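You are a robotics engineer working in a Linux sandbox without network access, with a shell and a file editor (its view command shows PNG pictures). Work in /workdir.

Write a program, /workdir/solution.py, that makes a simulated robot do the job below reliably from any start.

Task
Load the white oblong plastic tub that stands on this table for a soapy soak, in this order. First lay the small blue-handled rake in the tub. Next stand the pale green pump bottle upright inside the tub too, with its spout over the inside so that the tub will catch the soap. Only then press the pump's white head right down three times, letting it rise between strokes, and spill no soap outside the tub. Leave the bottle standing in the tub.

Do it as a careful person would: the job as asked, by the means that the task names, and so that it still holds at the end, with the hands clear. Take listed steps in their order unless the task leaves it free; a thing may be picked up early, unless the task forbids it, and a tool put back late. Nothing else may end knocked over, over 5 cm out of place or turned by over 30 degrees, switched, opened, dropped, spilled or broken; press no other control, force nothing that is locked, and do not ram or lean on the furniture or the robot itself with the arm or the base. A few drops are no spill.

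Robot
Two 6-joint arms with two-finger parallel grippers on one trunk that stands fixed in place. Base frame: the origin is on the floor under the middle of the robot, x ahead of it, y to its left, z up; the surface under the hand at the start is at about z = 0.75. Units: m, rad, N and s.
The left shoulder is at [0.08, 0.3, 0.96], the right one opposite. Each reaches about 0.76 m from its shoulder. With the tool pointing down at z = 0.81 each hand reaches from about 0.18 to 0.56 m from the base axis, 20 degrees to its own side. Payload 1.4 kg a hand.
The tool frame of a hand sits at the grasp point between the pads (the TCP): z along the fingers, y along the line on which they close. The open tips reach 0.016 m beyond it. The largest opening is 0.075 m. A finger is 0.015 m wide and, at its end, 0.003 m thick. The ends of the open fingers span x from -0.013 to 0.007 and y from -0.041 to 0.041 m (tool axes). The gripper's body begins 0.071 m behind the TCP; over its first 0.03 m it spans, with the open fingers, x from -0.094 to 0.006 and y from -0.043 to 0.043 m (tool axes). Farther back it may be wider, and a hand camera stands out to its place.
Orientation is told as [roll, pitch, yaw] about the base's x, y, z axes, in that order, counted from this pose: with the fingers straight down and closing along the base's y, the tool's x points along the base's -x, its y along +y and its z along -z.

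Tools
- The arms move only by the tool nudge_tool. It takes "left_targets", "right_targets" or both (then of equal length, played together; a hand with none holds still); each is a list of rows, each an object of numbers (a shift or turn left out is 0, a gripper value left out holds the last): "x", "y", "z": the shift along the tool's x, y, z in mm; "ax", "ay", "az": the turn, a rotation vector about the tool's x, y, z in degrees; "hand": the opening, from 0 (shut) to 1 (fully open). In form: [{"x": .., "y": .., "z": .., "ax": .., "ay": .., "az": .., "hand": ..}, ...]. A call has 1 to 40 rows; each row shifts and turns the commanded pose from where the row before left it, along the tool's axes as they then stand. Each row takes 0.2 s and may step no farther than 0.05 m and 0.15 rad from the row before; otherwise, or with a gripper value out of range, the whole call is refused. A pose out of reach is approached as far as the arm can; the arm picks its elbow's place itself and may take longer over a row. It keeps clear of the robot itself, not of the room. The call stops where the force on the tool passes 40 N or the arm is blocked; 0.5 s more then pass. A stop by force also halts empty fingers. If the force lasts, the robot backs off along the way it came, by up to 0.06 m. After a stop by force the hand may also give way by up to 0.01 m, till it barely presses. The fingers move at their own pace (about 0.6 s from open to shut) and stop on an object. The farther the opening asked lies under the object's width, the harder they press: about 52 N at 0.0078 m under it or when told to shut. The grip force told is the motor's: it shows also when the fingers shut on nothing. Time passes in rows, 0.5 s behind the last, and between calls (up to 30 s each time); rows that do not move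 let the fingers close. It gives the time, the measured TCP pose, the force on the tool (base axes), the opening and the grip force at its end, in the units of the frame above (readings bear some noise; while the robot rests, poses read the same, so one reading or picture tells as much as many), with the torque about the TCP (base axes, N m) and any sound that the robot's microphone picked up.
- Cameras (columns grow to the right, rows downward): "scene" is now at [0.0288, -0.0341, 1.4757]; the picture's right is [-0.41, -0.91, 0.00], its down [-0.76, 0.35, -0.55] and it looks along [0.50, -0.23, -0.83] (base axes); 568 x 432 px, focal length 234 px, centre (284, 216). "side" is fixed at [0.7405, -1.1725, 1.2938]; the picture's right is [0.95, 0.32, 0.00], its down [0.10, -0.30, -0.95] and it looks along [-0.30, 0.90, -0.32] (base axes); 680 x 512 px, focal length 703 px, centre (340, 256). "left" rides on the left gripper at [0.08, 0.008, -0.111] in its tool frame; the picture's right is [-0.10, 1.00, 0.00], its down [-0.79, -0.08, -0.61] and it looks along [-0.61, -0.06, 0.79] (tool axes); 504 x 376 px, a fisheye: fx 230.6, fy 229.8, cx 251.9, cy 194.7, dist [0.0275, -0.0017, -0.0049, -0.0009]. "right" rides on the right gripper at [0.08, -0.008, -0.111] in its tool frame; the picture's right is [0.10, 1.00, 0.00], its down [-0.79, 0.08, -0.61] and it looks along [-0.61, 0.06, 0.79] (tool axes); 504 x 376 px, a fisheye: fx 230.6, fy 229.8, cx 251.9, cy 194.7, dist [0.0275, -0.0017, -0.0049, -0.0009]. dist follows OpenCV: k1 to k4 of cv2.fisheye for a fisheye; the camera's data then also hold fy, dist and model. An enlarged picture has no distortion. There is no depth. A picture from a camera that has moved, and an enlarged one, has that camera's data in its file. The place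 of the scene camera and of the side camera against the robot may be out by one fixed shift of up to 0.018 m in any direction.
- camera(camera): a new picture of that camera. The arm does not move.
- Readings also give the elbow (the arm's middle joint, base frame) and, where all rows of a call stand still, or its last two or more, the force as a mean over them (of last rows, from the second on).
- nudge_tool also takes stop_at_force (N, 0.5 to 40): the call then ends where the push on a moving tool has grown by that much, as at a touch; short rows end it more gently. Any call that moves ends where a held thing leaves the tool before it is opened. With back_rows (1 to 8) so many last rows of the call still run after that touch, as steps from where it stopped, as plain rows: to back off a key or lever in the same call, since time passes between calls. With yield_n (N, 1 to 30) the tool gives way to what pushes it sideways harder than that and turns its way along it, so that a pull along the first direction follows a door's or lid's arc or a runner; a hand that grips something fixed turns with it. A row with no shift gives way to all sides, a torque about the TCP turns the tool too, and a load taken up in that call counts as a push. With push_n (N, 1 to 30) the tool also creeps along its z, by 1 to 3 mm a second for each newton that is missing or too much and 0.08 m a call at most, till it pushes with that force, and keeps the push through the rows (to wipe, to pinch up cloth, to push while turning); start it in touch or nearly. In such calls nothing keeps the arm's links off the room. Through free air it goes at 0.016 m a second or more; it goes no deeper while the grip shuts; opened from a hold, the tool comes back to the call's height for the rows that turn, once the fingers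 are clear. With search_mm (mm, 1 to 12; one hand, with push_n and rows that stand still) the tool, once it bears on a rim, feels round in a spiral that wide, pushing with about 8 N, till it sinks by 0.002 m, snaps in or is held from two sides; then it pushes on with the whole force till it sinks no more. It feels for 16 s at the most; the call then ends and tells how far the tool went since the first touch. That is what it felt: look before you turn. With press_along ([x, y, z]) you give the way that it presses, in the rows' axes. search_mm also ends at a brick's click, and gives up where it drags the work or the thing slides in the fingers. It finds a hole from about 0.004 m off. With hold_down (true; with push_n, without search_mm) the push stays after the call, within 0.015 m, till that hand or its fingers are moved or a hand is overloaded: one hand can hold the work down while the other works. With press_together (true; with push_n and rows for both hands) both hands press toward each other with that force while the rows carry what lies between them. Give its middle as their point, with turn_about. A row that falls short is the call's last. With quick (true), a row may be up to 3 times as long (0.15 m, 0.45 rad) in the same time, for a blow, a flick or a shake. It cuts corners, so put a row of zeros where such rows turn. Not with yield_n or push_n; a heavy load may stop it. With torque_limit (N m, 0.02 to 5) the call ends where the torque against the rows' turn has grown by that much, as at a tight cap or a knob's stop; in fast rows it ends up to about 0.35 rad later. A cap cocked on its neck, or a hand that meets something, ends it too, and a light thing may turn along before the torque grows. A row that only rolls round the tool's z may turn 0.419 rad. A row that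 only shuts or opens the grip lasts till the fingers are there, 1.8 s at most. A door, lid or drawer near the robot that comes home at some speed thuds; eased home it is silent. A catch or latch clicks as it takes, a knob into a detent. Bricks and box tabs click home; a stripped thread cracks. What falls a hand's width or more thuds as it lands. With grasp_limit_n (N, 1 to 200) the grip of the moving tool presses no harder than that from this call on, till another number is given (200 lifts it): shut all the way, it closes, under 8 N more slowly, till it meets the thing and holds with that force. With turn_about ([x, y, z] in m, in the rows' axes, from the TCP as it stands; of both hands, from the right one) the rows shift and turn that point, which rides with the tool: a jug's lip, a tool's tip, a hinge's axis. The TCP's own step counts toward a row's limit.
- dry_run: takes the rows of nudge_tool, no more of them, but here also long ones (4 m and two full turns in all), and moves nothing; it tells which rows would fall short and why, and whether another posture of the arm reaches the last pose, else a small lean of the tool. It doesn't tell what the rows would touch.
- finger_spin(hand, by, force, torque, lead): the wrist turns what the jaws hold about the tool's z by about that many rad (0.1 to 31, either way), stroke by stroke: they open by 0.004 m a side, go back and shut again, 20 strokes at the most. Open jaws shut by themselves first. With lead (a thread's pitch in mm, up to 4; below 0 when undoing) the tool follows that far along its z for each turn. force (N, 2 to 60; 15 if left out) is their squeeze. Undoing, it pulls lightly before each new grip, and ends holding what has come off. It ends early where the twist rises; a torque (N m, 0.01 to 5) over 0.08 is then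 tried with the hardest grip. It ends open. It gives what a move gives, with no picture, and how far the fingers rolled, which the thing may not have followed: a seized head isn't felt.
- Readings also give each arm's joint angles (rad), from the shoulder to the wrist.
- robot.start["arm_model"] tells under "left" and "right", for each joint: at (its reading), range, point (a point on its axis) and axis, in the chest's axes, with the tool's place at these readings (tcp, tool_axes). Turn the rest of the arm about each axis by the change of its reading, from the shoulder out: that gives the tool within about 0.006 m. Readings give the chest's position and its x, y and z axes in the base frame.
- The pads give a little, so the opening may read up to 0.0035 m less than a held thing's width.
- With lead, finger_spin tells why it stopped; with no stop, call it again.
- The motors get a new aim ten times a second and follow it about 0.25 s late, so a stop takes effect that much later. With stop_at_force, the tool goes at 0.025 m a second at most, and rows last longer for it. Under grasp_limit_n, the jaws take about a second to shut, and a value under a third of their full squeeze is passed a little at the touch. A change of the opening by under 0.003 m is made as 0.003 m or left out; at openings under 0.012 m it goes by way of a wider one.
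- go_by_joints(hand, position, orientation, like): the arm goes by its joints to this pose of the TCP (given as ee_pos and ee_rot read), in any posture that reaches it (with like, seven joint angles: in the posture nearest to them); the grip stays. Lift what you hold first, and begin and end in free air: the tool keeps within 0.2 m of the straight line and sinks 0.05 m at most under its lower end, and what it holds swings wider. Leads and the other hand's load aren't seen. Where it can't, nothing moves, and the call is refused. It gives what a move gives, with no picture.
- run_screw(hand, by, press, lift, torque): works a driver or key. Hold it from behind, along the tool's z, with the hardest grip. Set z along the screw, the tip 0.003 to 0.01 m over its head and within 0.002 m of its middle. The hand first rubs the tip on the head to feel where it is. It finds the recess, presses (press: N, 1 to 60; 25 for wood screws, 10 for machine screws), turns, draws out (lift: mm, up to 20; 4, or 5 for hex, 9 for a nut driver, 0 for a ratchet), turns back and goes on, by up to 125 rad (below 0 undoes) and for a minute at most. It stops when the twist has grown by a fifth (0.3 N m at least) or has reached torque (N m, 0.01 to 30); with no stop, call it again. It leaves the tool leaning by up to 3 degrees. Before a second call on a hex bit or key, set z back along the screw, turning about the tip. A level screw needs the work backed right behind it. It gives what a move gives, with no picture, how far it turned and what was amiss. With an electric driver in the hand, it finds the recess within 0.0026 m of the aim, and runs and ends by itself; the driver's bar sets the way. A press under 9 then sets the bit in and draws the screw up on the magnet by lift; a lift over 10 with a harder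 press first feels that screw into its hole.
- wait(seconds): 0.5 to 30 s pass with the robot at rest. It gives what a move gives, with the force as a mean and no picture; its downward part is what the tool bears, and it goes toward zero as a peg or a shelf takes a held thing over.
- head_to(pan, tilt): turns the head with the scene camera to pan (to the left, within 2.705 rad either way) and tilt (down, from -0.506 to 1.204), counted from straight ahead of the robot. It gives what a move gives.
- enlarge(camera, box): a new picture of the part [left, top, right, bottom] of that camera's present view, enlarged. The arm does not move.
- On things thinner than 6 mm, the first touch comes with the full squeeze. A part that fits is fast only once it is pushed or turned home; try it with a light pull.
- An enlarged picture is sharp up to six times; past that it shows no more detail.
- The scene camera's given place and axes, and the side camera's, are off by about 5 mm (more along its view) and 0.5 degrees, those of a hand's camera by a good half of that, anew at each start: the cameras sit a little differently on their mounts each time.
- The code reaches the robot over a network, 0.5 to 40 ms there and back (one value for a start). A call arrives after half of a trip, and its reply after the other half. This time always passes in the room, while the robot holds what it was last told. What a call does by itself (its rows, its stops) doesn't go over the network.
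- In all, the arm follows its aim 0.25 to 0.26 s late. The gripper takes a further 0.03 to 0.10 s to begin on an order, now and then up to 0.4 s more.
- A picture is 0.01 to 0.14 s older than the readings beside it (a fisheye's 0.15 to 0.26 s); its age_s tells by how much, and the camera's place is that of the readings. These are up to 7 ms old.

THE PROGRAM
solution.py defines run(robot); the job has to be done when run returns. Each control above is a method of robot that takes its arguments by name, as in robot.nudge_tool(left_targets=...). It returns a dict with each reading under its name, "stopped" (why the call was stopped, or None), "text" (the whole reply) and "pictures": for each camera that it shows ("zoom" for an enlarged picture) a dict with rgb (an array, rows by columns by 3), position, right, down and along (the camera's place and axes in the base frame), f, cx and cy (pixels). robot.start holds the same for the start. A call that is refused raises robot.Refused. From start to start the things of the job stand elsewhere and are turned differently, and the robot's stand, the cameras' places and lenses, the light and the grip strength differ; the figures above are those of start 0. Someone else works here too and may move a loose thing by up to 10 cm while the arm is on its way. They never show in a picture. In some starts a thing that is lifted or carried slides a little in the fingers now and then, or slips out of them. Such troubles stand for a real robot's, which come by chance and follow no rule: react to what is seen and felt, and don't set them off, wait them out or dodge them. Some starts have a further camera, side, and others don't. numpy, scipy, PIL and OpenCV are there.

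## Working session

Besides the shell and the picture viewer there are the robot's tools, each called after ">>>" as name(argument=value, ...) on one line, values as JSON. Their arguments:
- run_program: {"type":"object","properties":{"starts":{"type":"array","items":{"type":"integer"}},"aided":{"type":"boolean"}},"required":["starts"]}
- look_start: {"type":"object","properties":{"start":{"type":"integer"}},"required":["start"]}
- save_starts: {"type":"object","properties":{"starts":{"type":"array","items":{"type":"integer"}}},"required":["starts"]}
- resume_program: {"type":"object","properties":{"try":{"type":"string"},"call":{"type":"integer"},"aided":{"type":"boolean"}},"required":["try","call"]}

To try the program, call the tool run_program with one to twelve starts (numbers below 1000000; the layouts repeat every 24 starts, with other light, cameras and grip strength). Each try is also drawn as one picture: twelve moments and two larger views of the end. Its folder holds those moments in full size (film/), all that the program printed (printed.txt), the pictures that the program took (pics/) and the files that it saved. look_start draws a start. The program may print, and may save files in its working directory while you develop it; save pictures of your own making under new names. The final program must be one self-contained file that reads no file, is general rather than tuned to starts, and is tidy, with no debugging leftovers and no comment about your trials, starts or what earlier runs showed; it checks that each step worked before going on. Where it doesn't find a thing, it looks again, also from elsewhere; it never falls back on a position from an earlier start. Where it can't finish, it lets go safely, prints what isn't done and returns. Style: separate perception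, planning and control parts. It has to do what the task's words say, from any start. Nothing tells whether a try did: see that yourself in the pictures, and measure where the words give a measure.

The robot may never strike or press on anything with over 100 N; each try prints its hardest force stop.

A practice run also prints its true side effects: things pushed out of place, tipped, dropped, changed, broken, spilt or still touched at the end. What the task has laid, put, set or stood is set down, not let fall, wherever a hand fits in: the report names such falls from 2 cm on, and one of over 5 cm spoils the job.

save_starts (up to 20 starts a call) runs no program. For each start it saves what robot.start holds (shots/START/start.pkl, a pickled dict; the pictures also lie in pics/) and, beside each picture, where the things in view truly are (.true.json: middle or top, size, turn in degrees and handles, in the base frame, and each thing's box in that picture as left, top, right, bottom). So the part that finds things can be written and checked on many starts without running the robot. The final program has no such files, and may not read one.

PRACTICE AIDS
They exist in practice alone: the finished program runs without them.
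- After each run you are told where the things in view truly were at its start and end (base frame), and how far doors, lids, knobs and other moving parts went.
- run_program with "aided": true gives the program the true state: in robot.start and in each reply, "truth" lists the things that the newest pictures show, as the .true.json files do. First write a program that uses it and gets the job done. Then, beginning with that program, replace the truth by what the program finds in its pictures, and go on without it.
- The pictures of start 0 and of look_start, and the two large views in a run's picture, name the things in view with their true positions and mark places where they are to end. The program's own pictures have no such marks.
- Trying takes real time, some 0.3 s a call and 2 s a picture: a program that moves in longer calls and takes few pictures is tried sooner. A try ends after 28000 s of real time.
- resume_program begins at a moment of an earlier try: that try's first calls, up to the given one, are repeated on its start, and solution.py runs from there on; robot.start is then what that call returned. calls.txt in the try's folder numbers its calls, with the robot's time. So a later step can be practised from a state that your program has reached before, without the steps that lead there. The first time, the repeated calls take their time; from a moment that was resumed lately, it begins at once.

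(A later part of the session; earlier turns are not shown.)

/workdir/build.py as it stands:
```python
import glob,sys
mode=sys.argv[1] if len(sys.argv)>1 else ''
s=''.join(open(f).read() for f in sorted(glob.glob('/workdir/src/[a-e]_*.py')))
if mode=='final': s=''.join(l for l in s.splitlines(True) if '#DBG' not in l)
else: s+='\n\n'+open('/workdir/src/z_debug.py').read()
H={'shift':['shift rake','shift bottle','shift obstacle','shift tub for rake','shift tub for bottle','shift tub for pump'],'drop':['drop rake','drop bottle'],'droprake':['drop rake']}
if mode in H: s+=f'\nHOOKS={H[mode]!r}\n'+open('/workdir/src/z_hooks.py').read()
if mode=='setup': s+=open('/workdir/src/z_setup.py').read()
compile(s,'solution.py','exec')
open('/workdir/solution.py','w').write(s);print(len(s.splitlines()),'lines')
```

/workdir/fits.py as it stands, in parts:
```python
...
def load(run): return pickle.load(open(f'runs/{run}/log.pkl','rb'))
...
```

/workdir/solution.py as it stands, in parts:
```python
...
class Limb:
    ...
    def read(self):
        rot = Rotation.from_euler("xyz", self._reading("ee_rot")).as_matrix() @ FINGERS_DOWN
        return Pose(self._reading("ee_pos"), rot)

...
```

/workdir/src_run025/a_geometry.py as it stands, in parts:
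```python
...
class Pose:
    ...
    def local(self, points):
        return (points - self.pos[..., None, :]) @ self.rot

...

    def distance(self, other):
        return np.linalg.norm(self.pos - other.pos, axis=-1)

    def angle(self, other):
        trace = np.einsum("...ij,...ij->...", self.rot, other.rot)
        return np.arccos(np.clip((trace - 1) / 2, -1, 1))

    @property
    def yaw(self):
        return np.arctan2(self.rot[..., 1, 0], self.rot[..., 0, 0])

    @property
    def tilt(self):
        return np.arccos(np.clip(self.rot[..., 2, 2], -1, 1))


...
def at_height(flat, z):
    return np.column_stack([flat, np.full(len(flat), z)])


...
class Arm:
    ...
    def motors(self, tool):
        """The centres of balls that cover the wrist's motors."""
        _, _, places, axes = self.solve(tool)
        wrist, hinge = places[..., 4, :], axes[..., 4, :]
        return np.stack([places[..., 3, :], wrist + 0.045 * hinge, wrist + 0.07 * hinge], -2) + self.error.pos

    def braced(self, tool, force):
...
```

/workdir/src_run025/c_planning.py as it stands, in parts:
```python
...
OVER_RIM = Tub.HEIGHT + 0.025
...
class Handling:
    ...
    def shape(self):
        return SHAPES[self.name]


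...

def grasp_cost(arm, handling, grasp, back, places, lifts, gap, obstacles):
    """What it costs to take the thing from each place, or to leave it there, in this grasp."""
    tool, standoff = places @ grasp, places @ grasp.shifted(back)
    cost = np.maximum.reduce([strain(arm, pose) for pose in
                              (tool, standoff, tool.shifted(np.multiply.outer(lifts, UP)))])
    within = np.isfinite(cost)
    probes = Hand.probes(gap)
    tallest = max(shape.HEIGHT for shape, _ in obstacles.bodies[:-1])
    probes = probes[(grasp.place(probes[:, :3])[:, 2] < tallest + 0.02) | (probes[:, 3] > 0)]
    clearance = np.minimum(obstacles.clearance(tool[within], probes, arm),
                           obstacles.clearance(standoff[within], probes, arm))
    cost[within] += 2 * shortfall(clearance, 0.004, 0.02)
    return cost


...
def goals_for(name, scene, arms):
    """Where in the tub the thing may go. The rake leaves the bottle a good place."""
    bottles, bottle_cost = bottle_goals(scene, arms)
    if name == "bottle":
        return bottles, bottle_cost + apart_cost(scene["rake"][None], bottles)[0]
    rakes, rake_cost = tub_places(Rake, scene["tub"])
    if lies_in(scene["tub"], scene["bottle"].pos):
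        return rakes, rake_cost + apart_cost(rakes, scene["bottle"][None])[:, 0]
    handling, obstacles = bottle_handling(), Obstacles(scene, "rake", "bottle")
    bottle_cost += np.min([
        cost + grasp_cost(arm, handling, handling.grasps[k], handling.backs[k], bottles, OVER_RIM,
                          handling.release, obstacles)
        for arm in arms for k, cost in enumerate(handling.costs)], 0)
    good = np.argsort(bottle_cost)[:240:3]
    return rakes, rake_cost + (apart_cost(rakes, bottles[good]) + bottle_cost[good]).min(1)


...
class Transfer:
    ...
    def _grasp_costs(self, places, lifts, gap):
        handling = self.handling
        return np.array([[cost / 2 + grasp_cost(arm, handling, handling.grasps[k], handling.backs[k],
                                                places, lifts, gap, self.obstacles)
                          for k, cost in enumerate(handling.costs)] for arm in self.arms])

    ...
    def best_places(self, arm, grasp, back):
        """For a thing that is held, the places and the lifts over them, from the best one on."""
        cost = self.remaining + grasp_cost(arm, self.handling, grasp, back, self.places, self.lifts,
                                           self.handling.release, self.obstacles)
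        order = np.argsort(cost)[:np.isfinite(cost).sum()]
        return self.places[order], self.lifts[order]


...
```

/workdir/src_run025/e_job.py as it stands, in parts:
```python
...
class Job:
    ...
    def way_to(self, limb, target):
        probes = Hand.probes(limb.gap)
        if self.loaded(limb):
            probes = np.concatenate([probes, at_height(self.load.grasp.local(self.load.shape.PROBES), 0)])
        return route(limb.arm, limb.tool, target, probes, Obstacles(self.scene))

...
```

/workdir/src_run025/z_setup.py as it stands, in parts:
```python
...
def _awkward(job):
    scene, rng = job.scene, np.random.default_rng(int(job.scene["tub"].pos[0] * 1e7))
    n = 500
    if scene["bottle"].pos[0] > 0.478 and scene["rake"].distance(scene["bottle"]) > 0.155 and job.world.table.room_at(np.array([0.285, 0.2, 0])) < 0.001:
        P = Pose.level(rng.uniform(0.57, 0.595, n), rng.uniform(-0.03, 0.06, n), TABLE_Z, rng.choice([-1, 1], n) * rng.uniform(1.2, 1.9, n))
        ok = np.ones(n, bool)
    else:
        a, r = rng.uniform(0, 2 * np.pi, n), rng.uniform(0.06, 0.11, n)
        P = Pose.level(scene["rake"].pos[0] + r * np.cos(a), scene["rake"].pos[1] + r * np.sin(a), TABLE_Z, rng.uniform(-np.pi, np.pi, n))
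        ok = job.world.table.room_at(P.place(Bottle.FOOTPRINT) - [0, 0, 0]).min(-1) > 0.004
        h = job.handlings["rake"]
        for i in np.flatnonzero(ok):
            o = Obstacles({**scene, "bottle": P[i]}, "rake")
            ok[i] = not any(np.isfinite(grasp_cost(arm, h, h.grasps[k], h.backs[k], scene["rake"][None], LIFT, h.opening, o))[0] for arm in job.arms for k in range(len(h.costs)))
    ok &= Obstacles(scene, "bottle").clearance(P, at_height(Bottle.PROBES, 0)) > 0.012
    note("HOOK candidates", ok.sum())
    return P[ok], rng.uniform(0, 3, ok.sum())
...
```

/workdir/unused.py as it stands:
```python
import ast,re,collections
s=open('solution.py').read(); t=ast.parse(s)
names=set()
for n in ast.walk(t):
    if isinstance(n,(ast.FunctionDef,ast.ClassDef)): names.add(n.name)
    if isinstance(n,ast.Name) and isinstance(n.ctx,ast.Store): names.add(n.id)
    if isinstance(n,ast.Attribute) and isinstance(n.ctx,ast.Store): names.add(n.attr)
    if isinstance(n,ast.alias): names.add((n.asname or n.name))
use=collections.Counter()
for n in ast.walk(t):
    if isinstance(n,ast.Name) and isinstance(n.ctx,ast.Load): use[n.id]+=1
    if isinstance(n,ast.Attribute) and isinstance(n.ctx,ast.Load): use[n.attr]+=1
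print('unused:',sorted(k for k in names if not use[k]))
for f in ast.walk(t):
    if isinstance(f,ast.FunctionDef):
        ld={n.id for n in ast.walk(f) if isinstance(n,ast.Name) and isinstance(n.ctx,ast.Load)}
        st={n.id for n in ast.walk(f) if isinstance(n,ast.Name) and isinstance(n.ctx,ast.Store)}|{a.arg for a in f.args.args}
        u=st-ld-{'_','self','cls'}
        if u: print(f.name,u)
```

```bash
cd /workdir && python - <<'E'
import re
def sub(f,a,b,n=1):
    s=open(f).read(); assert s.count(a)==n,(f,a,s.count(a)); open(f,'w').write(s.replace(a,b))
A,C,E_='src/a_geometry.py','src/c_planning.py','src/e_job.py'
sub(A,'''
    @property
    def tilt(self):
        return np.arccos(np.clip(self.rot[..., 2, 2], -1, 1))
''','''    tilt = property(lambda self: np.arccos(np.clip(self.rot[..., 2, 2], -1, 1)))  #DBG
''')
sub(A,'''        return np.stack([places[..., 3, :], wrist + 0.045 * hinge, wrist + 0.07 * hinge], -2) + self.error.pos
''','''        centres = np.stack([places[..., 3, :], wrist + 0.045 * hinge, wrist + 0.07 * hinge], -2)
        return centres + self.error.pos
''')
sub(C,'def grasp_cost(arm, handling, grasp,','def grasp_cost(arm, grasp,')
sub(C,'''        cost + grasp_cost(arm, handling, handling.grasps[k], handling.backs[k], bottles, OVER_RIM,
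''','''        cost + grasp_cost(arm, handling.grasps[k], handling.backs[k], bottles, OVER_RIM,
''')
sub(C,'cost / 2 + grasp_cost(arm, handling, handling.grasps[k]','cost / 2 + grasp_cost(arm, handling.grasps[k]')
sub(C,'grasp_cost(arm, self.handling, grasp, back','grasp_cost(arm, grasp, back')
sub('src/z_setup.py','grasp_cost(arm, h, h.grasps','grasp_cost(arm, h.grasps')
sub(E_,'''            probes = np.concatenate([probes, at_height(self.load.grasp.local(self.load.shape.PROBES), 0)])
''','''            carried = at_height(self.load.grasp.local(self.load.shape.PROBES), 0)
            probes = np.concatenate([probes, carried])
''')
E
python build.py final && python unused.py && awk 'length>104{print FILENAME":"FNR": "length}' solution.py; grep -n 'grasp_cost(' solution.py; grep -n '#' solution.py | grep -v '====\|# ----' ; grep -n 'open(\|import ' solution.py; md5sum solution.py
```

```text
1921 lines
unused: ['_', '__getitem__', '__init__', '__len__', '__matmul__', 'run']
tub_edges {'tub'}
1106:def grasp_cost(arm, grasp, back, places, lifts, gap, obstacles):
1187:        cost + grasp_cost(arm, handling.grasps[k], handling.backs[k], bottles, OVER_RIM,
1220:        return np.array([[cost / 2 + grasp_cost(arm, handling.grasps[k], handling.backs[k],
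1241:        cost = self.remaining + grasp_cost(arm, grasp, back, self.places, self.lifts,
20:# Geometry
177:# Shapes, each in a frame of its own that has its origin on the surface it rests on
406:# Perception
713:GREEN_GLOW = 0.045  # Up to this height the tub takes on the colour of a bottle that stands in it.
775:# How far a thing may be from the guess: along and about its own axes.
833:CLEARLY_BETTER = 0.08  # A lead in the share of the outline that is more than chance.
1008:# Planning
1063:    opening: float  # The fingers' gap on the way to it.
1064:    release: float  # Their gap on the way from it.
1066:    slack: float  # It counts as set down if it comes to rest no higher than this over its place.
1067:    grasps: Pose  # Tool poses in its frame.
1068:    backs: np.ndarray  # For each grasp, the shift that leads away from it.
1099:    costs += 3 * HAND_OVER_COST * (lean > 0.65)  # The hand's camera then sees little of the table.
1303:# Control
1426:            if self.force[2] > 4.0:  # Something bears the tips, which are to stay just clear of it.
1449:            least_lag = min(least_lag, max(lag, 0.002))  # Friction alone keeps it this far behind.
1460:        with contextlib.suppress(Upset):  # The robot itself may end a push that goes no deeper.
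1487:# Keeping track of the things
1626:# The job
1743:                continue  # The tub's wall or the bottle hides it from the head.
1919:    except Exception as reason:  # Whatever ends the job, the hands let go safely.
6:import contextlib
7:import copy
8:from dataclasses import dataclass
10:import cv2
11:import numpy as np
12:from scipy.spatial.transform import Rotation
f4805e816c9b15f4253a74d688279e47  solution.py
```

```bash
cd /workdir && cp solution.py /tmp/final_a.py && rm -rf src_final_a && cp -r src src_final_a
```

```text
(no output)
```

>>> run_program(starts=[263,264,265,266,267,268,269,270,271,272,273,274])

```text
start 263: the program ran to its end; ended at 176 s after 131 calls; force stops 0; side effects: none; picture: runs/026_start263/film.png
truly, at the start (base frame, m): brush-cleaning rake middle [0.44, 0.26, 0.757], turned 2.0 degrees; soaking tub top [0.436, -0.067, 0.753], turned -1.0 degrees; refill pump bottle middle [0.433, 0.119, 0.813], turned 118.0 degrees; refill bottle's pump middle [0.443, 0.124, 0.909], slid to -0.0 (shut 0.0, open 0.013); sponge middle [0.6, 0.4, 0.766]; soaking tub middle [0.436, -0.067, 0.787], turned -1.0 degrees; old toothbrush middle [0.61, 0.165, 0.758], turned -10.0 degrees; lilac hairbrush middle [0.656, 0.31, 0.764], turned 3.0 degrees; top left table drawer middle [0.456, 0.436, 0.619], slid to 0.0 (shut 0.0, open 0.344); top right table drawer middle [0.456, -0.444, 0.619], slid to 0.0 (shut 0.0, open 0.344); mint hairbrush middle [0.726, -0.348, 0.764], turned 6.0 degrees; plastic cup middle [0.755, 0.4, 0.8], turned -90.0 degrees; flat hair tangle middle [0.767, -0.345, 0.782]; pink hairbrush middle [0.729, -0.468, 0.764], turned -5.0 degrees; centre table drawer middle [0.456, -0.005, 0.618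], slid to 0.0 (shut 0.0, open 0.344); hair dryer plug middle [0.628, 0.625, 0.791], turned -90.0 degrees
truly, at the end (base frame, m): brush-cleaning rake middle [0.478, -0.074, 0.761], turned -13.0 degrees; refill pump bottle middle [0.363, -0.067, 0.817], turned 77.0 degrees; refill bottle's pump middle [0.374, -0.07, 0.913], slid to -0.0 (shut 0.0, open 0.013); top right table drawer middle [0.456, -0.444, 0.619], slid to 0.0 (shut 0.0, open 0.344); sponge middle [0.6, 0.4, 0.766]; hair dryer plug middle [0.628, 0.625, 0.791], turned -90.0 degrees; top left table drawer middle [0.456, 0.436, 0.619], slid to 0.0 (shut 0.0, open 0.344)
truly, parts that move: refill bottle's pump slides from 0 (shut) to 13 (open) mm: -0 at the start, -0 to 13 on the way, -0 at the end; top left table drawer slides from 0 (shut) to 344 (open) mm: 0 at the start, 0 to 0 on the way, 0 at the end; top right table drawer slides from 0 (shut) to 344 (open) mm: 0 at the start, 0 to 0 on the way, 0 at the end; centre table drawer slides from 0 (shut) to 344 (open) mm: 0 at the start, 0 to 0 on the way, 0 at the end; middle left table drawer slides from 0 (shut) to 344 (open) mm: 0 at the start, 0 to 0 on the way, 0 at the end
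Done: rake and bottle are in the tub, and the pump was pressed three times.

start 264: the program ran to its end; ended at 179 s after 134 calls; force stops 0; side effects: none; picture: runs/026_start264/film.png
truly, at the start (base frame, m): brush-cleaning rake middle [0.431, 0.147, 0.757], turned 34.0 degrees; soaking tub top [0.48, -0.223, 0.753], turned -36.0 degrees; refill pump bottle middle [0.492, -0.005, 0.813], turned -69.0 degrees; refill bottle's pump middle [0.482, -0.009, 0.909], slid to -0.0 (shut 0.0, open 0.013); soaking tub middle [0.48, -0.223, 0.787], turned -36.0 degrees; sponge middle [0.65, 0.35, 0.766]; top left table drawer middle [0.506, 0.386, 0.619], slid to 0.0 (shut 0.0, open 0.344); old toothbrush middle [0.66, 0.115, 0.758], turned -10.0 degrees; top right table drawer middle [0.506, -0.494, 0.619], slid to 0.0 (shut 0.0, open 0.344); lilac hairbrush middle [0.706, 0.26, 0.764], turned 3.0 degrees; centre table drawer middle [0.506, -0.055, 0.618], slid to 0.0 (shut 0.0, open 0.344); hair dryer plug middle [0.678, 0.575, 0.791], turned -90.0 degrees; plastic cup middle [0.805, 0.35, 0.8], turned -90.0 degrees; mint hairbrush middle [0.776, -0.398, 0.764], turned 6.0 degrees; flat hair tangle middle [0.817, -0.395, 0.782]
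truly, at the end (base frame, m): brush-cleaning rake middle [0.52, -0.246, 0.761], turned -25.0 degrees; refill pump bottle middle [0.429, -0.171, 0.817], turned 17.0 degrees; refill bottle's pump middle [0.432, -0.181, 0.913], slid to -0.0 (shut 0.0, open 0.013); soaking tub middle [0.48, -0.223, 0.787], turned -36.0 degrees; top right table drawer middle [0.506, -0.494, 0.619], slid to 0.0 (shut 0.0, open 0.344); hair dryer plug middle [0.678, 0.575, 0.791], turned -90.0 degrees; top left table drawer middle [0.506, 0.386, 0.619], slid to 0.0 (shut 0.0, open 0.344)
truly, parts that move: refill bottle's pump slides from 0 (shut) to 13 (open) mm: -0 at the start, -0 to 13 on the way, -0 at the end; top left table drawer slides from 0 (shut) to 344 (open) mm: 0 at the start, 0 to 0 on the way, 0 at the end; top right table drawer slides from 0 (shut) to 344 (open) mm: 0 at the start, 0 to 0 on the way, 0 at the end; centre table drawer slides from 0 (shut) to 344 (open) mm: 0 at the start, 0 to 0 on the way, 0 at the end; middle left table drawer slides from 0 (shut) to 344 (open) mm: 0 at the start, 0 to 0 on the way, 0 at the end; middle right table drawer slides from 0 (shut) to 344 (open) mm: 0 at the start, 0 to 0 on the way, 0 at the end
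Done: rake and bottle are in the tub, and the pump was pressed three times.

start 265: the program ran to its end; ended at 220 s after 169 calls; force stops 0; side effects: none; picture: runs/026_start265/film.png
truly, at the start (base frame, m): brush-cleaning rake middle [0.366, 0.2, 0.757], turned -24.0 degrees; soaking tub top [0.442, -0.165, 0.753], turned -124.0 degrees; refill pump bottle middle [0.489, 0.057, 0.813], turned 173.0 degrees; refill bottle's pump middle [0.49, 0.068, 0.909], slid to -0.0 (shut 0.0, open 0.013); soaking tub middle [0.442, -0.165, 0.787], turned -124.0 degrees; sponge middle [0.6, 0.4, 0.766]; old toothbrush middle [0.61, 0.165, 0.758], turned -10.0 degrees; lilac hairbrush middle [0.656, 0.31, 0.764], turned 3.0 degrees; top left table drawer middle [0.456, 0.436, 0.619], slid to 0.0 (shut 0.0, open 0.344); top right table drawer middle [0.456, -0.444, 0.619], slid to 0.0 (shut 0.0, open 0.344); mint hairbrush middle [0.726, -0.348, 0.764], turned 6.0 degrees; plastic cup middle [0.755, 0.4, 0.8], turned -90.0 degrees; centre table drawer middle [0.456, -0.005, 0.618], slid to 0.0 (shut 0.0, open 0.344); pink hairbrush middle [0.729, -0.468, 0.764], turned -5.0 degrees; hair dryer plug middle [0.628, 0.625, 0.791], turned -90.0 degrees; round hair tangle middle [0.806, -0.338, 0.782]
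truly, at the end (base frame, m): brush-cleaning rake middle [0.466, -0.126, 0.761], turned 56.0 degrees; soaking tub top [0.44, -0.163, 0.753], turned -124.0 degrees; refill pump bottle middle [0.408, -0.217, 0.817], turned 145.0 degrees; refill bottle's pump middle [0.415, -0.208, 0.913], slid to -0.0 (shut 0.0, open 0.013); sponge middle [0.6, 0.4, 0.766]; top right table drawer middle [0.456, -0.444, 0.619], slid to 0.0 (shut 0.0, open 0.344); top left table drawer middle [0.456, 0.436, 0.619], slid to 0.0 (shut 0.0, open 0.344); hair dryer plug middle [0.628, 0.625, 0.791], turned -90.0 degrees
truly, parts that move: refill bottle's pump slides from 0 (shut) to 13 (open) mm: -0 at the start, -0 to 13 on the way, -0 at the end; top left table drawer slides from 0 (shut) to 344 (open) mm: 0 at the start, 0 to 0 on the way, 0 at the end; top right table drawer slides from 0 (shut) to 344 (open) mm: 0 at the start, 0 to 0 on the way, 0 at the end; centre table drawer slides from 0 (shut) to 344 (open) mm: 0 at the start, 0 to 0 on the way, 0 at the end; middle left table drawer slides from 0 (shut) to 344 (open) mm: 0 at the start, 0 to 0 on the way, 0 at the end; table cupboard door turns from 0 (shut) to 105 (open) degrees: 0 at the start, 0 to 0 on the way, 0 at the end; middle right table drawer slides from 0 (shut) to 344 (open) mm: 0 at the start, 0 to 0 on the way, 0 at the end
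Done: rake and bottle are in the tub, and the pump was pressed three times.

start 266: the program ran to its end; ended at 233 s after 175 calls; force stops 0; side effects: none; picture: runs/026_start266/film.png
truly, at the start (base frame, m): brush-cleaning rake middle [0.421, 0.188, 0.757], turned -179.0 degrees; soaking tub top [0.466, -0.207, 0.753], turned -116.0 degrees; refill pump bottle middle [0.444, 0.052, 0.813], turned 166.0 degrees; refill bottle's pump middle [0.447, 0.063, 0.909], slid to -0.0 (shut 0.0, open 0.013); soaking tub middle [0.466, -0.207, 0.787], turned -116.0 degrees; sponge middle [0.6, 0.4, 0.766]; old toothbrush middle [0.61, 0.165, 0.758], turned -10.0 degrees; lilac hairbrush middle [0.656, 0.31, 0.764], turned 3.0 degrees; top left table drawer middle [0.456, 0.436, 0.619], slid to 0.0 (shut 0.0, open 0.344); top right table drawer middle [0.456, -0.444, 0.619], slid to 0.0 (shut 0.0, open 0.344); mint hairbrush middle [0.726, -0.348, 0.764], turned 6.0 degrees; plastic cup middle [0.755, 0.4, 0.8], turned -90.0 degrees; flat hair tangle middle [0.767, -0.345, 0.782]; centre table drawer middle [0.456, -0.005, 0.618], slid to 0.0 (shut 0.0, open 0.344); pink hairbrush middle [0.729, -0.468, 0.764], turned -5.0 degrees; hair dryer plug middle [0.628, 0.625, 0.791], turned -90.0 degrees
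truly, at the end (base frame, m): brush-cleaning rake middle [0.486, -0.167, 0.761], turned 63.0 degrees; soaking tub top [0.466, -0.207, 0.753], turned -116.0 degrees; refill pump bottle middle [0.435, -0.274, 0.817], turned 153.0 degrees; refill bottle's pump middle [0.44, -0.264, 0.913], slid to -0.0 (shut 0.0, open 0.013); sponge middle [0.6, 0.4, 0.766]; top right table drawer middle [0.456, -0.444, 0.619], slid to 0.0 (shut 0.0, open 0.344); top left table drawer middle [0.456, 0.436, 0.619], slid to 0.0 (shut 0.0, open 0.344); hair dryer plug middle [0.628, 0.625, 0.791], turned -90.0 degrees; soaking tub middle [0.466, -0.207, 0.787], turned -116.0 degrees
truly, parts that move: refill bottle's pump slides from 0 (shut) to 13 (open) mm: -0 at the start, -0 to 13 on the way, -0 at the end; top left table drawer slides from 0 (shut) to 344 (open) mm: 0 at the start, 0 to 0 on the way, 0 at the end; top right table drawer slides from 0 (shut) to 344 (open) mm: 0 at the start, 0 to 0 on the way, 0 at the end; centre table drawer slides from 0 (shut) to 344 (open) mm: 0 at the start, 0 to 0 on the way, 0 at the end; middle left table drawer slides from 0 (shut) to 344 (open) mm: 0 at the start, 0 to 0 on the way, 0 at the end; table cupboard door turns from 0 (shut) to 105 (open) degrees: 0 at the start, 0 to 0 on the way, 0 at the end; middle right table drawer slides from 0 (shut) to 344 (open) mm: 0 at the start, 0 to 0 on the way, 0 at the end
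Done: rake and bottle are in the tub, and the pump was pressed three times.

start 267: the program ran to its end; ended at 223 s after 165 calls; force stops 0; side effects: none; picture: runs/026_start267/film.png
truly, at the start (base frame, m): brush-cleaning rake middle [0.399, 0.31, 0.757], turned 151.0 degrees; soaking tub top [0.437, -0.144, 0.753], turned -22.0 degrees; refill pump bottle middle [0.451, 0.112, 0.813], turned -172.0 degrees; refill bottle's pump middle [0.45, 0.123, 0.909], slid to -0.0 (shut 0.0, open 0.013); soaking tub middle [0.437, -0.144, 0.787], turned -22.0 degrees; old toothbrush middle [0.61, 0.215, 0.758], turned -10.0 degrees; sponge middle [0.6, 0.45, 0.766]; top right table drawer middle [0.456, -0.394, 0.619], slid to 0.0 (shut 0.0, open 0.344); lilac hairbrush middle [0.656, 0.36, 0.764], turned 3.0 degrees; top left table drawer middle [0.456, 0.486, 0.619], slid to 0.0 (shut 0.0, open 0.344); mint hairbrush middle [0.726, -0.298, 0.764], turned 6.0 degrees; centre table drawer middle [0.456, 0.045, 0.618], slid to 0.0 (shut 0.0, open 0.344); flat hair tangle middle [0.767, -0.295, 0.782]; pink hairbrush middle [0.729, -0.418, 0.764], turned -5.0 degrees; plastic cup middle [0.755, 0.45, 0.8], turned -90.0 degrees; long hair tangle middle [0.774, -0.417, 0.782]
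truly, at the end (base frame, m): brush-cleaning rake middle [0.478, -0.165, 0.761], turned -22.0 degrees; refill pump bottle middle [0.371, -0.118, 0.817], turned 69.0 degrees; refill bottle's pump middle [0.381, -0.122, 0.913], slid to -0.0 (shut 0.0, open 0.013); sponge middle [0.6, 0.45, 0.766]; top left table drawer middle [0.456, 0.486, 0.619], slid to 0.0 (shut 0.0, open 0.344); top right table drawer middle [0.456, -0.394, 0.619], slid to 0.0 (shut 0.0, open 0.344); hair dryer plug middle [0.628, 0.675, 0.791], turned -90.0 degrees
truly, parts that move: refill bottle's pump slides from 0 (shut) to 13 (open) mm: -0 at the start, -0 to 13 on the way, -0 at the end; top right table drawer slides from 0 (shut) to 344 (open) mm: 0 at the start, 0 to 0 on the way, 0 at the end; top left table drawer slides from 0 (shut) to 344 (open) mm: 0 at the start, 0 to 0 on the way, 0 at the end; centre table drawer slides from 0 (shut) to 344 (open) mm: 0 at the start, 0 to 0 on the way, 0 at the end; middle left table drawer slides from 0 (shut) to 344 (open) mm: 0 at the start, 0 to 0 on the way, 0 at the end; table cupboard door turns from 0 (shut) to 105 (open) degrees: 0 at the start, 0 to 0 on the way, 0 at the end; middle right table drawer slides from 0 (shut) to 344 (open) mm: 0 at the start, 0 to 0 on the way, 0 at the end
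Done: rake and bottle are in the tub, and the pump was pressed three times.

start 268: the program ran to its end; ended at 215 s after 164 calls; force stops 0; side effects: none; picture: runs/026_start268/film.png
truly, at the start (base frame, m): brush-cleaning rake middle [0.357, 0.262, 0.757], turned 5.0 degrees; soaking tub top [0.441, -0.205, 0.753], turned -178.0 degrees; refill pump bottle middle [0.465, 0.052, 0.813], turned 172.0 degrees; refill bottle's pump middle [0.467, 0.063, 0.909], slid to -0.0 (shut 0.0, open 0.013); soaking tub middle [0.441, -0.205, 0.787], turned -178.0 degrees; old toothbrush middle [0.61, 0.215, 0.758], turned -10.0 degrees; sponge middle [0.6, 0.45, 0.766]; top right table drawer middle [0.456, -0.394, 0.619], slid to 0.0 (shut 0.0, open 0.344); lilac hairbrush middle [0.656, 0.36, 0.764], turned 3.0 degrees; top left table drawer middle [0.456, 0.486, 0.619], slid to 0.0 (shut 0.0, open 0.344); mint hairbrush middle [0.726, -0.298, 0.764], turned 6.0 degrees; centre table drawer middle [0.456, 0.045, 0.618], slid to 0.0 (shut 0.0, open 0.344); flat hair tangle middle [0.767, -0.295, 0.782]; pink hairbrush middle [0.729, -0.418, 0.764], turned -5.0 degrees; plastic cup middle [0.755, 0.45, 0.8], turned -90.0 degrees; long hair tangle middle [0.774, -0.417, 0.782]
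truly, at the end (base frame, m): brush-cleaning rake middle [0.485, -0.199, 0.761], turned 2.0 degrees; soaking tub top [0.442, -0.199, 0.753], turned -178.0 degrees; refill pump bottle middle [0.378, -0.199, 0.817], turned 92.0 degrees; refill bottle's pump middle [0.39, -0.199, 0.913], slid to -0.0 (shut 0.0, open 0.013); sponge middle [0.6, 0.45, 0.766]; top left table drawer middle [0.456, 0.486, 0.619], slid to 0.0 (shut 0.0, open 0.344); top right table drawer middle [0.456, -0.394, 0.619], slid to 0.0 (shut 0.0, open 0.344); soaking tub middle [0.442, -0.199, 0.787], turned -178.0 degrees; hair dryer plug middle [0.628, 0.675, 0.791], turned -90.0 degrees
truly, parts that move: refill bottle's pump slides from 0 (shut) to 13 (open) mm: -0 at the start, -0 to 13 on the way, -0 at the end; top right table drawer slides from 0 (shut) to 344 (open) mm: 0 at the start, 0 to 0 on the way, 0 at the end; top left table drawer slides from 0 (shut) to 344 (open) mm: 0 at the start, 0 to 0 on the way, 0 at the end; centre table drawer slides from 0 (shut) to 344 (open) mm: 0 at the start, 0 to 0 on the way, 0 at the end; middle left table drawer slides from 0 (shut) to 344 (open) mm: 0 at the start, 0 to 0 on the way, 0 at the end; table cupboard door turns from 0 (shut) to 105 (open) degrees: 0 at the start, 0 to 0 on the way, 0 at the end; middle right table drawer slides from 0 (shut) to 344 (open) mm: 0 at the start, 0 to 0 on the way, 0 at the end
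Done: rake and bottle are in the tub, and the pump was pressed three times.

start 269: the program ran to its end; ended at 266 s after 196 calls; force stops 0; side effects: none; picture: runs/026_start269/film.png
truly, at the start (base frame, m): brush-cleaning rake middle [0.449, 0.231, 0.757], turned 88.0 degrees; soaking tub top [0.464, -0.238, 0.753], turned -84.0 degrees; refill pump bottle middle [0.428, 0.054, 0.813], turned 68.0 degrees; refill bottle's pump middle [0.438, 0.05, 0.909], slid to -0.0 (shut 0.0, open 0.013); soaking tub middle [0.464, -0.238, 0.787], turned -84.0 degrees; sponge middle [0.6, 0.35, 0.766]; top left table drawer middle [0.456, 0.386, 0.619], slid to 0.0 (shut 0.0, open 0.344); old toothbrush middle [0.61, 0.115, 0.758], turned -10.0 degrees; lilac hairbrush middle [0.656, 0.26, 0.764], turned 3.0 degrees; top right table drawer middle [0.456, -0.494, 0.619], slid to 0.0 (shut 0.0, open 0.344); centre table drawer middle [0.456, -0.055, 0.618], slid to 0.0 (shut 0.0, open 0.344); hair dryer plug middle [0.628, 0.575, 0.791], turned -90.0 degrees; plastic cup middle [0.755, 0.35, 0.8], turned -90.0 degrees; mint hairbrush middle [0.726, -0.398, 0.764], turned 6.0 degrees; flat hair tangle middle [0.767, -0.395, 0.782]; pink hairbrush middle [0.729, -0.518, 0.764], turned -5.0 degrees
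truly, at the end (base frame, m): brush-cleaning rake middle [0.456, -0.191, 0.761], turned 96.0 degrees; soaking tub top [0.464, -0.238, 0.753], turned -84.0 degrees; refill pump bottle middle [0.46, -0.311, 0.817], turned 161.0 degrees; refill bottle's pump middle [0.463, -0.301, 0.913], slid to -0.0 (shut 0.0, open 0.013); soaking tub middle [0.464, -0.238, 0.787], turned -84.0 degrees; top right table drawer middle [0.456, -0.494, 0.619], slid to 0.0 (shut 0.0, open 0.344); hair dryer plug middle [0.628, 0.575, 0.791], turned -90.0 degrees; sponge middle [0.6, 0.35, 0.766]; top left table drawer middle [0.456, 0.386, 0.619], slid to 0.0 (shut 0.0, open 0.344)
truly, parts that move: refill bottle's pump slides from 0 (shut) to 13 (open) mm: -0 at the start, -0 to 13 on the way, -0 at the end; top left table drawer slides from 0 (shut) to 344 (open) mm: 0 at the start, 0 to 0 on the way, 0 at the end; top right table drawer slides from 0 (shut) to 344 (open) mm: 0 at the start, 0 to 0 on the way, 0 at the end; centre table drawer slides from 0 (shut) to 344 (open) mm: 0 at the start, 0 to 0 on the way, 0 at the end; middle left table drawer slides from 0 (shut) to 344 (open) mm: 0 at the start, 0 to 0 on the way, 0 at the end; hair dryer switch slides from 0 (shut) to 24 (open) mm: -0 at the start, -0 to -0 on the way, -0 at the end; middle right table drawer slides from 0 (shut) to 344 (open) mm: 0 at the start, 0 to 0 on the way, 0 at the end
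Looking again: the tub has moved.
Looking again: the right arm was stopped: stopped in row 6 (right hand): the held thing left the tool; the commanded pose is now the measured one.
Looking again: the bottle has slipped out of the fingers.
Done: rake and bottle are in the tub, and the pump was pressed three times.

start 270: the program ran to its end; ended at 269 s after 207 calls; force stops 0; side effects: none; picture: runs/026_start270/film.png
truly, at the start (base frame, m): brush-cleaning rake middle [0.469, 0.31, 0.757], turned 68.0 degrees; soaking tub top [0.483, -0.128, 0.753], turned -145.0 degrees; refill pump bottle middle [0.47, 0.155, 0.813], turned -1.0 degrees; refill bottle's pump middle [0.47, 0.144, 0.909], slid to -0.0 (shut 0.0, open 0.013); soaking tub middle [0.483, -0.128, 0.787], turned -145.0 degrees; old toothbrush middle [0.66, 0.215, 0.758], turned -10.0 degrees; top right table drawer middle [0.506, -0.394, 0.619], slid to 0.0 (shut 0.0, open 0.344); sponge middle [0.65, 0.45, 0.766]; top left table drawer middle [0.506, 0.486, 0.619], slid to 0.0 (shut 0.0, open 0.344); lilac hairbrush middle [0.706, 0.36, 0.764], turned 3.0 degrees; centre table drawer middle [0.506, 0.045, 0.618], slid to 0.0 (shut 0.0, open 0.344); mint hairbrush middle [0.776, -0.298, 0.764], turned 6.0 degrees; pink hairbrush middle [0.779, -0.418, 0.764], turned -5.0 degrees; flat hair tangle middle [0.817, -0.295, 0.782]; plastic cup middle [0.805, 0.45, 0.8], turned -90.0 degrees
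truly, at the end (base frame, m): brush-cleaning rake middle [0.517, -0.094, 0.761], turned 47.0 degrees; soaking tub top [0.483, -0.128, 0.753], turned -145.0 degrees; refill pump bottle middle [0.427, -0.17, 0.817], turned 125.0 degrees; refill bottle's pump middle [0.437, -0.164, 0.913], slid to -0.0 (shut 0.0, open 0.013); top left table drawer middle [0.506, 0.486, 0.619], slid to 0.0 (shut 0.0, open 0.344); sponge middle [0.65, 0.45, 0.766]; top right table drawer middle [0.506, -0.394, 0.619], slid to 0.0 (shut 0.0, open 0.344)
truly, parts that move: refill bottle's pump slides from 0 (shut) to 13 (open) mm: -0 at the start, -0 to 13 on the way, -0 at the end; top right table drawer slides from 0 (shut) to 344 (open) mm: 0 at the start, 0 to 0 on the way, 0 at the end; top left table drawer slides from 0 (shut) to 344 (open) mm: 0 at the start, 0 to 0 on the way, 0 at the end; centre table drawer slides from 0 (shut) to 344 (open) mm: 0 at the start, 0 to 0 on the way, 0 at the end; middle left table drawer slides from 0 (shut) to 344 (open) mm: 0 at the start, 0 to 0 on the way, 0 at the end; table cupboard door turns from 0 (shut) to 105 (open) degrees: 0 at the start, 0 to 0 on the way, 0 at the end; middle right table drawer slides from 0 (shut) to 344 (open) mm: 0 at the start, 0 to 0 on the way, 0 at the end
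Done: rake and bottle are in the tub, and the pump was pressed three times.

start 271: the program ran to its end; ended at 268 s after 204 calls; force stops 0; side effects: none; picture: runs/026_start271/film.png
truly, at the start (base frame, m): brush-cleaning rake middle [0.402, 0.214, 0.757], turned -49.0 degrees; soaking tub top [0.495, -0.188, 0.753], turned 7.0 degrees; refill pump bottle middle [0.485, 0.032, 0.813], turned -150.0 degrees; refill bottle's pump middle [0.479, 0.042, 0.909], slid to -0.0 (shut 0.0, open 0.013); soaking tub middle [0.495, -0.188, 0.787], turned 7.0 degrees; sponge middle [0.65, 0.4, 0.766]; old toothbrush middle [0.66, 0.165, 0.758], turned -10.0 degrees; top left table drawer middle [0.506, 0.436, 0.619], slid to 0.0 (shut 0.0, open 0.344); top right table drawer middle [0.506, -0.444, 0.619], slid to 0.0 (shut 0.0, open 0.344); lilac hairbrush middle [0.706, 0.31, 0.764], turned 3.0 degrees; centre table drawer middle [0.506, -0.005, 0.618], slid to 0.0 (shut 0.0, open 0.344); mint hairbrush middle [0.776, -0.348, 0.764], turned 6.0 degrees; plastic cup middle [0.805, 0.4, 0.8], turned -90.0 degrees; flat hair tangle middle [0.817, -0.345, 0.782]; hair dryer plug middle [0.678, 0.625, 0.791], turned -90.0 degrees; pink hairbrush middle [0.779, -0.468, 0.764], turned -5.0 degrees
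truly, at the end (base frame, m): brush-cleaning rake middle [0.538, -0.182, 0.761], turned 8.0 degrees; soaking tub top [0.495, -0.188, 0.753], turned 8.0 degrees; refill pump bottle middle [0.422, -0.198, 0.817], turned 97.0 degrees; refill bottle's pump middle [0.433, -0.197, 0.913], slid to -0.0 (shut 0.0, open 0.013); top right table drawer middle [0.506, -0.444, 0.619], slid to 0.0 (shut 0.0, open 0.344); soaking tub middle [0.495, -0.188, 0.787], turned 8.0 degrees; top left table drawer middle [0.506, 0.436, 0.619], slid to 0.0 (shut 0.0, open 0.344); hair dryer plug middle [0.678, 0.625, 0.791], turned -90.0 degrees; sponge middle [0.65, 0.4, 0.766]
truly, parts that move: refill bottle's pump slides from 0 (shut) to 13 (open) mm: -0 at the start, -0 to 13 on the way, -0 at the end; top left table drawer slides from 0 (shut) to 344 (open) mm: 0 at the start, 0 to 0 on the way, 0 at the end; top right table drawer slides from 0 (shut) to 344 (open) mm: 0 at the start, 0 to 0 on the way, 0 at the end; centre table drawer slides from 0 (shut) to 344 (open) mm: 0 at the start, 0 to 0 on the way, 0 at the end; middle left table drawer slides from 0 (shut) to 344 (open) mm: 0 at the start, 0 to 0 on the way, 0 at the end; middle right table drawer slides from 0 (shut) to 344 (open) mm: 0 at the start, 0 to 0 on the way, 0 at the end
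Done: rake and bottle are in the tub, and the pump was pressed three times.

start 272: the program ran to its end; ended at 227 s after 170 calls; force stops 0; side effects: none; picture: runs/026_start272/film.png
truly, at the start (base frame, m): brush-cleaning rake middle [0.376, 0.04, 0.757], turned -173.0 degrees; soaking tub top [0.518, -0.177, 0.753], turned 160.0 degrees; refill pump bottle middle [0.54, 0.05, 0.813], turned -60.0 degrees; refill bottle's pump middle [0.53, 0.045, 0.909], slid to -0.0 (shut 0.0, open 0.013); soaking tub middle [0.518, -0.177, 0.787], turned 160.0 degrees; sponge middle [0.65, 0.4, 0.766]; old toothbrush middle [0.66, 0.165, 0.758], turned -10.0 degrees; top left table drawer middle [0.506, 0.436, 0.619], slid to 0.0 (shut 0.0, open 0.344); top right table drawer middle [0.506, -0.444, 0.619], slid to 0.0 (shut 0.0, open 0.344); lilac hairbrush middle [0.706, 0.31, 0.764], turned 3.0 degrees; centre table drawer middle [0.506, -0.005, 0.618], slid to 0.0 (shut 0.0, open 0.344); mint hairbrush middle [0.776, -0.348, 0.764], turned 6.0 degrees; plastic cup middle [0.805, 0.4, 0.8], turned -90.0 degrees; flat hair tangle middle [0.817, -0.345, 0.782]; hair dryer plug middle [0.678, 0.625, 0.791], turned -90.0 degrees; pink hairbrush middle [0.779, -0.468, 0.764], turned -5.0 degrees
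truly, at the end (base frame, m): brush-cleaning rake middle [0.537, -0.184, 0.761], turned 160.0 degrees; refill pump bottle middle [0.433, -0.16, 0.817], turned 71.0 degrees; refill bottle's pump middle [0.443, -0.164, 0.913], slid to -0.0 (shut 0.0, open 0.013); top right table drawer middle [0.506, -0.444, 0.619], slid to 0.0 (shut 0.0, open 0.344); top left table drawer middle [0.506, 0.436, 0.619], slid to 0.0 (shut 0.0, open 0.344); sponge middle [0.65, 0.4, 0.766]
truly, parts that move: refill bottle's pump slides from 0 (shut) to 13 (open) mm: -0 at the start, -0 to 13 on the way, -0 at the end; top left table drawer slides from 0 (shut) to 344 (open) mm: 0 at the start, 0 to 0 on the way, 0 at the end; top right table drawer slides from 0 (shut) to 344 (open) mm: 0 at the start, 0 to 0 on the way, 0 at the end; centre table drawer slides from 0 (shut) to 344 (open) mm: 0 at the start, 0 to 0 on the way, 0 at the end; table cupboard door turns from 0 (shut) to 105 (open) degrees: 0 at the start, 0 to 0 on the way, 0 at the end; middle right table drawer slides from 0 (shut) to 344 (open) mm: 0 at the start, 0 to 0 on the way, 0 at the end
Done: rake and bottle are in the tub, and the pump was pressed three times.

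start 273: the program ran to its end; ended at 182 s after 138 calls; force stops 0; side effects: none; picture: runs/026_start273/film.png
truly, at the start (base frame, m): brush-cleaning rake middle [0.313, 0.159, 0.757], turned -100.0 degrees; soaking tub top [0.406, -0.22, 0.753], turned -80.0 degrees; refill pump bottle middle [0.414, 0.067, 0.813], turned 53.0 degrees; refill bottle's pump middle [0.423, 0.06, 0.909], slid to -0.0 (shut 0.0, open 0.013); soaking tub middle [0.406, -0.22, 0.787], turned -80.0 degrees; sponge middle [0.55, 0.4, 0.766]; old toothbrush middle [0.56, 0.165, 0.758], turned -10.0 degrees; lilac hairbrush middle [0.606, 0.31, 0.764], turned 3.0 degrees; top left table drawer middle [0.406, 0.436, 0.619], slid to 0.0 (shut 0.0, open 0.344); top right table drawer middle [0.406, -0.444, 0.619], slid to 0.0 (shut 0.0, open 0.344); mint hairbrush middle [0.676, -0.348, 0.764], turned 6.0 degrees; plastic cup middle [0.705, 0.4, 0.8], turned -90.0 degrees; flat hair tangle middle [0.717, -0.345, 0.782]; pink hairbrush middle [0.679, -0.468, 0.764], turned -5.0 degrees; round hair tangle middle [0.756, -0.338, 0.782]; hair dryer plug middle [0.578, 0.625, 0.791], turned -90.0 degrees
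truly, at the end (base frame, m): brush-cleaning rake middle [0.428, -0.248, 0.761], turned 87.0 degrees; soaking tub top [0.405, -0.22, 0.753], turned -81.0 degrees; refill pump bottle middle [0.379, -0.141, 0.817], turned 9.0 degrees; refill bottle's pump middle [0.381, -0.152, 0.913], slid to -0.0 (shut 0.0, open 0.013); sponge middle [0.55, 0.4, 0.766]; soaking tub middle [0.405, -0.22, 0.787], turned -81.0 degrees; top right table drawer middle [0.406, -0.444, 0.619], slid to 0.0 (shut 0.0, open 0.344); hair dryer plug middle [0.578, 0.625, 0.791], turned -90.0 degrees; top left table drawer middle [0.406, 0.436, 0.619], slid to 0.0 (shut 0.0, open 0.344)
truly, parts that move: refill bottle's pump slides from 0 (shut) to 13 (open) mm: -0 at the start, -0 to 13 on the way, -0 at the end; top left table drawer slides from 0 (shut) to 344 (open) mm: 0 at the start, 0 to 0 on the way, 0 at the end; top right table drawer slides from 0 (shut) to 344 (open) mm: 0 at the start, 0 to 0 on the way, 0 at the end; spray bottle trigger turns from 0 (shut) to 20 (open) degrees: -0 at the start, -0 to -0 on the way, -0 at the end; centre table drawer slides from 0 (shut) to 344 (open) mm: 0 at the start, 0 to 0 on the way, 0 at the end; middle left table drawer slides from 0 (shut) to 344 (open) mm: 0 at the start, 0 to 0 on the way, 0 at the end; middle right table drawer slides from 0 (shut) to 344 (open) mm: 0 at the start, 0 to 0 on the way, 0 at the end
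Done: rake and bottle are in the tub, and the pump was pressed three times.

start 274: the program ran to its end; ended at 230 s after 170 calls; force stops 0; side effects: none; picture: runs/026_start274/film.png
truly, at the start (base frame, m): brush-cleaning rake middle [0.431, 0.257, 0.757], turned 150.0 degrees; soaking tub top [0.439, -0.18, 0.753], turned 132.0 degrees; refill pump bottle middle [0.459, 0.034, 0.813], turned 56.0 degrees; refill bottle's pump middle [0.468, 0.028, 0.909], slid to -0.0 (shut 0.0, open 0.013); soaking tub middle [0.439, -0.18, 0.787], turned 132.0 degrees; sponge middle [0.6, 0.4, 0.766]; old toothbrush middle [0.61, 0.165, 0.758], turned -10.0 degrees; lilac hairbrush middle [0.656, 0.31, 0.764], turned 3.0 degrees; top left table drawer middle [0.456, 0.436, 0.619], slid to 0.0 (shut 0.0, open 0.344); top right table drawer middle [0.456, -0.444, 0.619], slid to 0.0 (shut 0.0, open 0.344); mint hairbrush middle [0.726, -0.348, 0.764], turned 6.0 degrees; plastic cup middle [0.755, 0.4, 0.8], turned -90.0 degrees; flat hair tangle middle [0.767, -0.345, 0.782]; pink hairbrush middle [0.729, -0.468, 0.764], turned -5.0 degrees; centre table drawer middle [0.456, -0.005, 0.618], slid to 0.0 (shut 0.0, open 0.344); hair dryer plug middle [0.628, 0.625, 0.791], turned -90.0 degrees
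truly, at the end (base frame, m): brush-cleaning rake middle [0.466, -0.217, 0.761], turned -49.0 degrees; soaking tub top [0.435, -0.184, 0.753], turned 132.0 degrees; refill pump bottle middle [0.393, -0.114, 0.817], turned 42.0 degrees; refill bottle's pump middle [0.401, -0.123, 0.913], slid to -0.0 (shut 0.0, open 0.013); soaking tub middle [0.435, -0.184, 0.787], turned 132.0 degrees; top right table drawer middle [0.456, -0.444, 0.619], slid to 0.0 (shut 0.0, open 0.344); hair dryer plug middle [0.628, 0.625, 0.791], turned -90.0 degrees; sponge middle [0.6, 0.4, 0.766]; top left table drawer middle [0.456, 0.436, 0.619], slid to 0.0 (shut 0.0, open 0.344)
truly, parts that move: refill bottle's pump slides from 0 (shut) to 13 (open) mm: -0 at the start, -0 to 13 on the way, -0 at the end; top left table drawer slides from 0 (shut) to 344 (open) mm: 0 at the start, 0 to 0 on the way, 0 at the end; top right table drawer slides from 0 (shut) to 344 (open) mm: 0 at the start, 0 to 0 on the way, 0 at the end; centre table drawer slides from 0 (shut) to 344 (open) mm: 0 at the start, 0 to 0 on the way, 0 at the end; middle left table drawer slides from 0 (shut) to 344 (open) mm: 0 at the start, 0 to 0 on the way, 0 at the end; middle right table drawer slides from 0 (shut) to 344 (open) mm: 0 at the start, 0 to 0 on the way, 0 at the end
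Done: rake and bottle are in the tub, and the pump was pressed three times.
```

View /workdir/runs/026_start269/film.png

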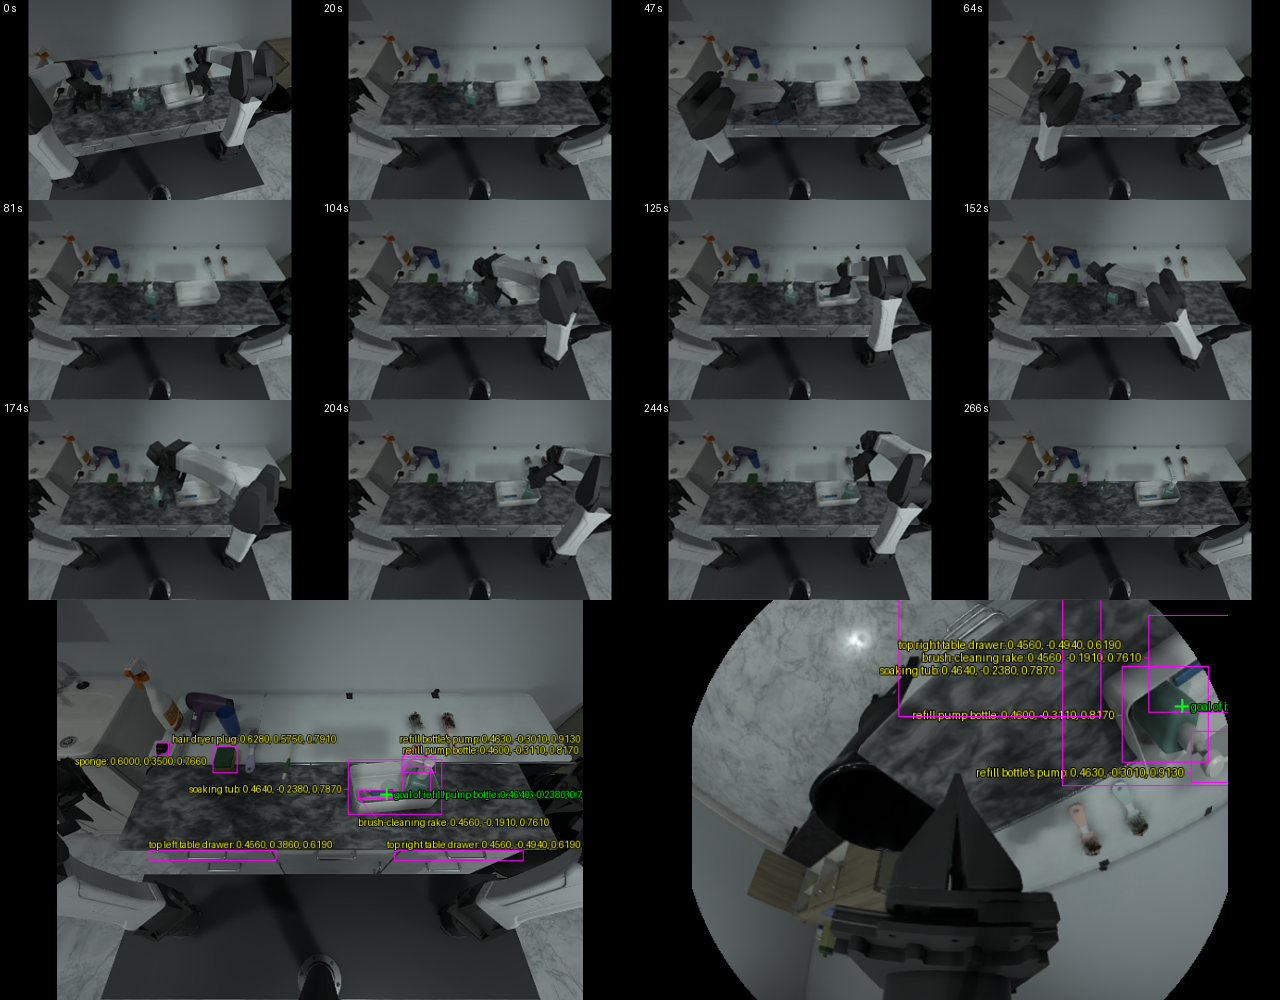

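```bash
cd /workdir && cut -c1-130 runs/026_start269/calls.txt | awk '{print}' | sed -n '1,125p' | awk 'NR>8' | cut -c1-70 | paste - - | column -t -s$'\t' | cut -c1-150 | head -64
```

```text
bash: column: command not found
```

```bash
cd /workdir && python build.py && cat runs/026_start269/printed.txt | head; sed -n '40,70p' runs/026_start269/calls.txt | cut -c1-60
```

```text
1973 lines
Looking again: the tub has moved.
Looking again: the right arm was stopped: stopped in row 6 (right hand): the held thing left the tool; the commanded pose is now the measured one.
Looking again: the bottle has slipped out of the fingers.
Done: rake and bottle are in the tub, and the pump was pressed three times.
40 60.1 s nudge_tool
41 61.2 s nudge_tool
42 62.4 s nudge_tool
43 64.5 s nudge_tool
44 64.5 s camera
45 67.6 s wait
46 73.1 s nudge_tool
47 73.1 s camera
48 73.1 s enlarge
49 73.2 s enlarge
50 75.1 s enlarge
51 76.0 s enlarge
52 76.2 s enlarge
53 81.2 s nudge_tool
54 86.9 s nudge_tool
55 86.9 s camera
56 89.3 s nudge_tool
57 89.3 s camera
58 90.7 s nudge_tool
59 92.2 s nudge_tool
60 92.2 s camera
61 94.8 s nudge_tool
62 95.7 s nudge_tool
63 96.8 s nudge_tool
64 98.3 s nudge_tool
65 98.3 s camera
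66 104.0 s nudge_tool
67 104.0 s camera
68 108.3 s nudge_tool
69 108.3 s camera
70 111.3 s nudge_tool
```

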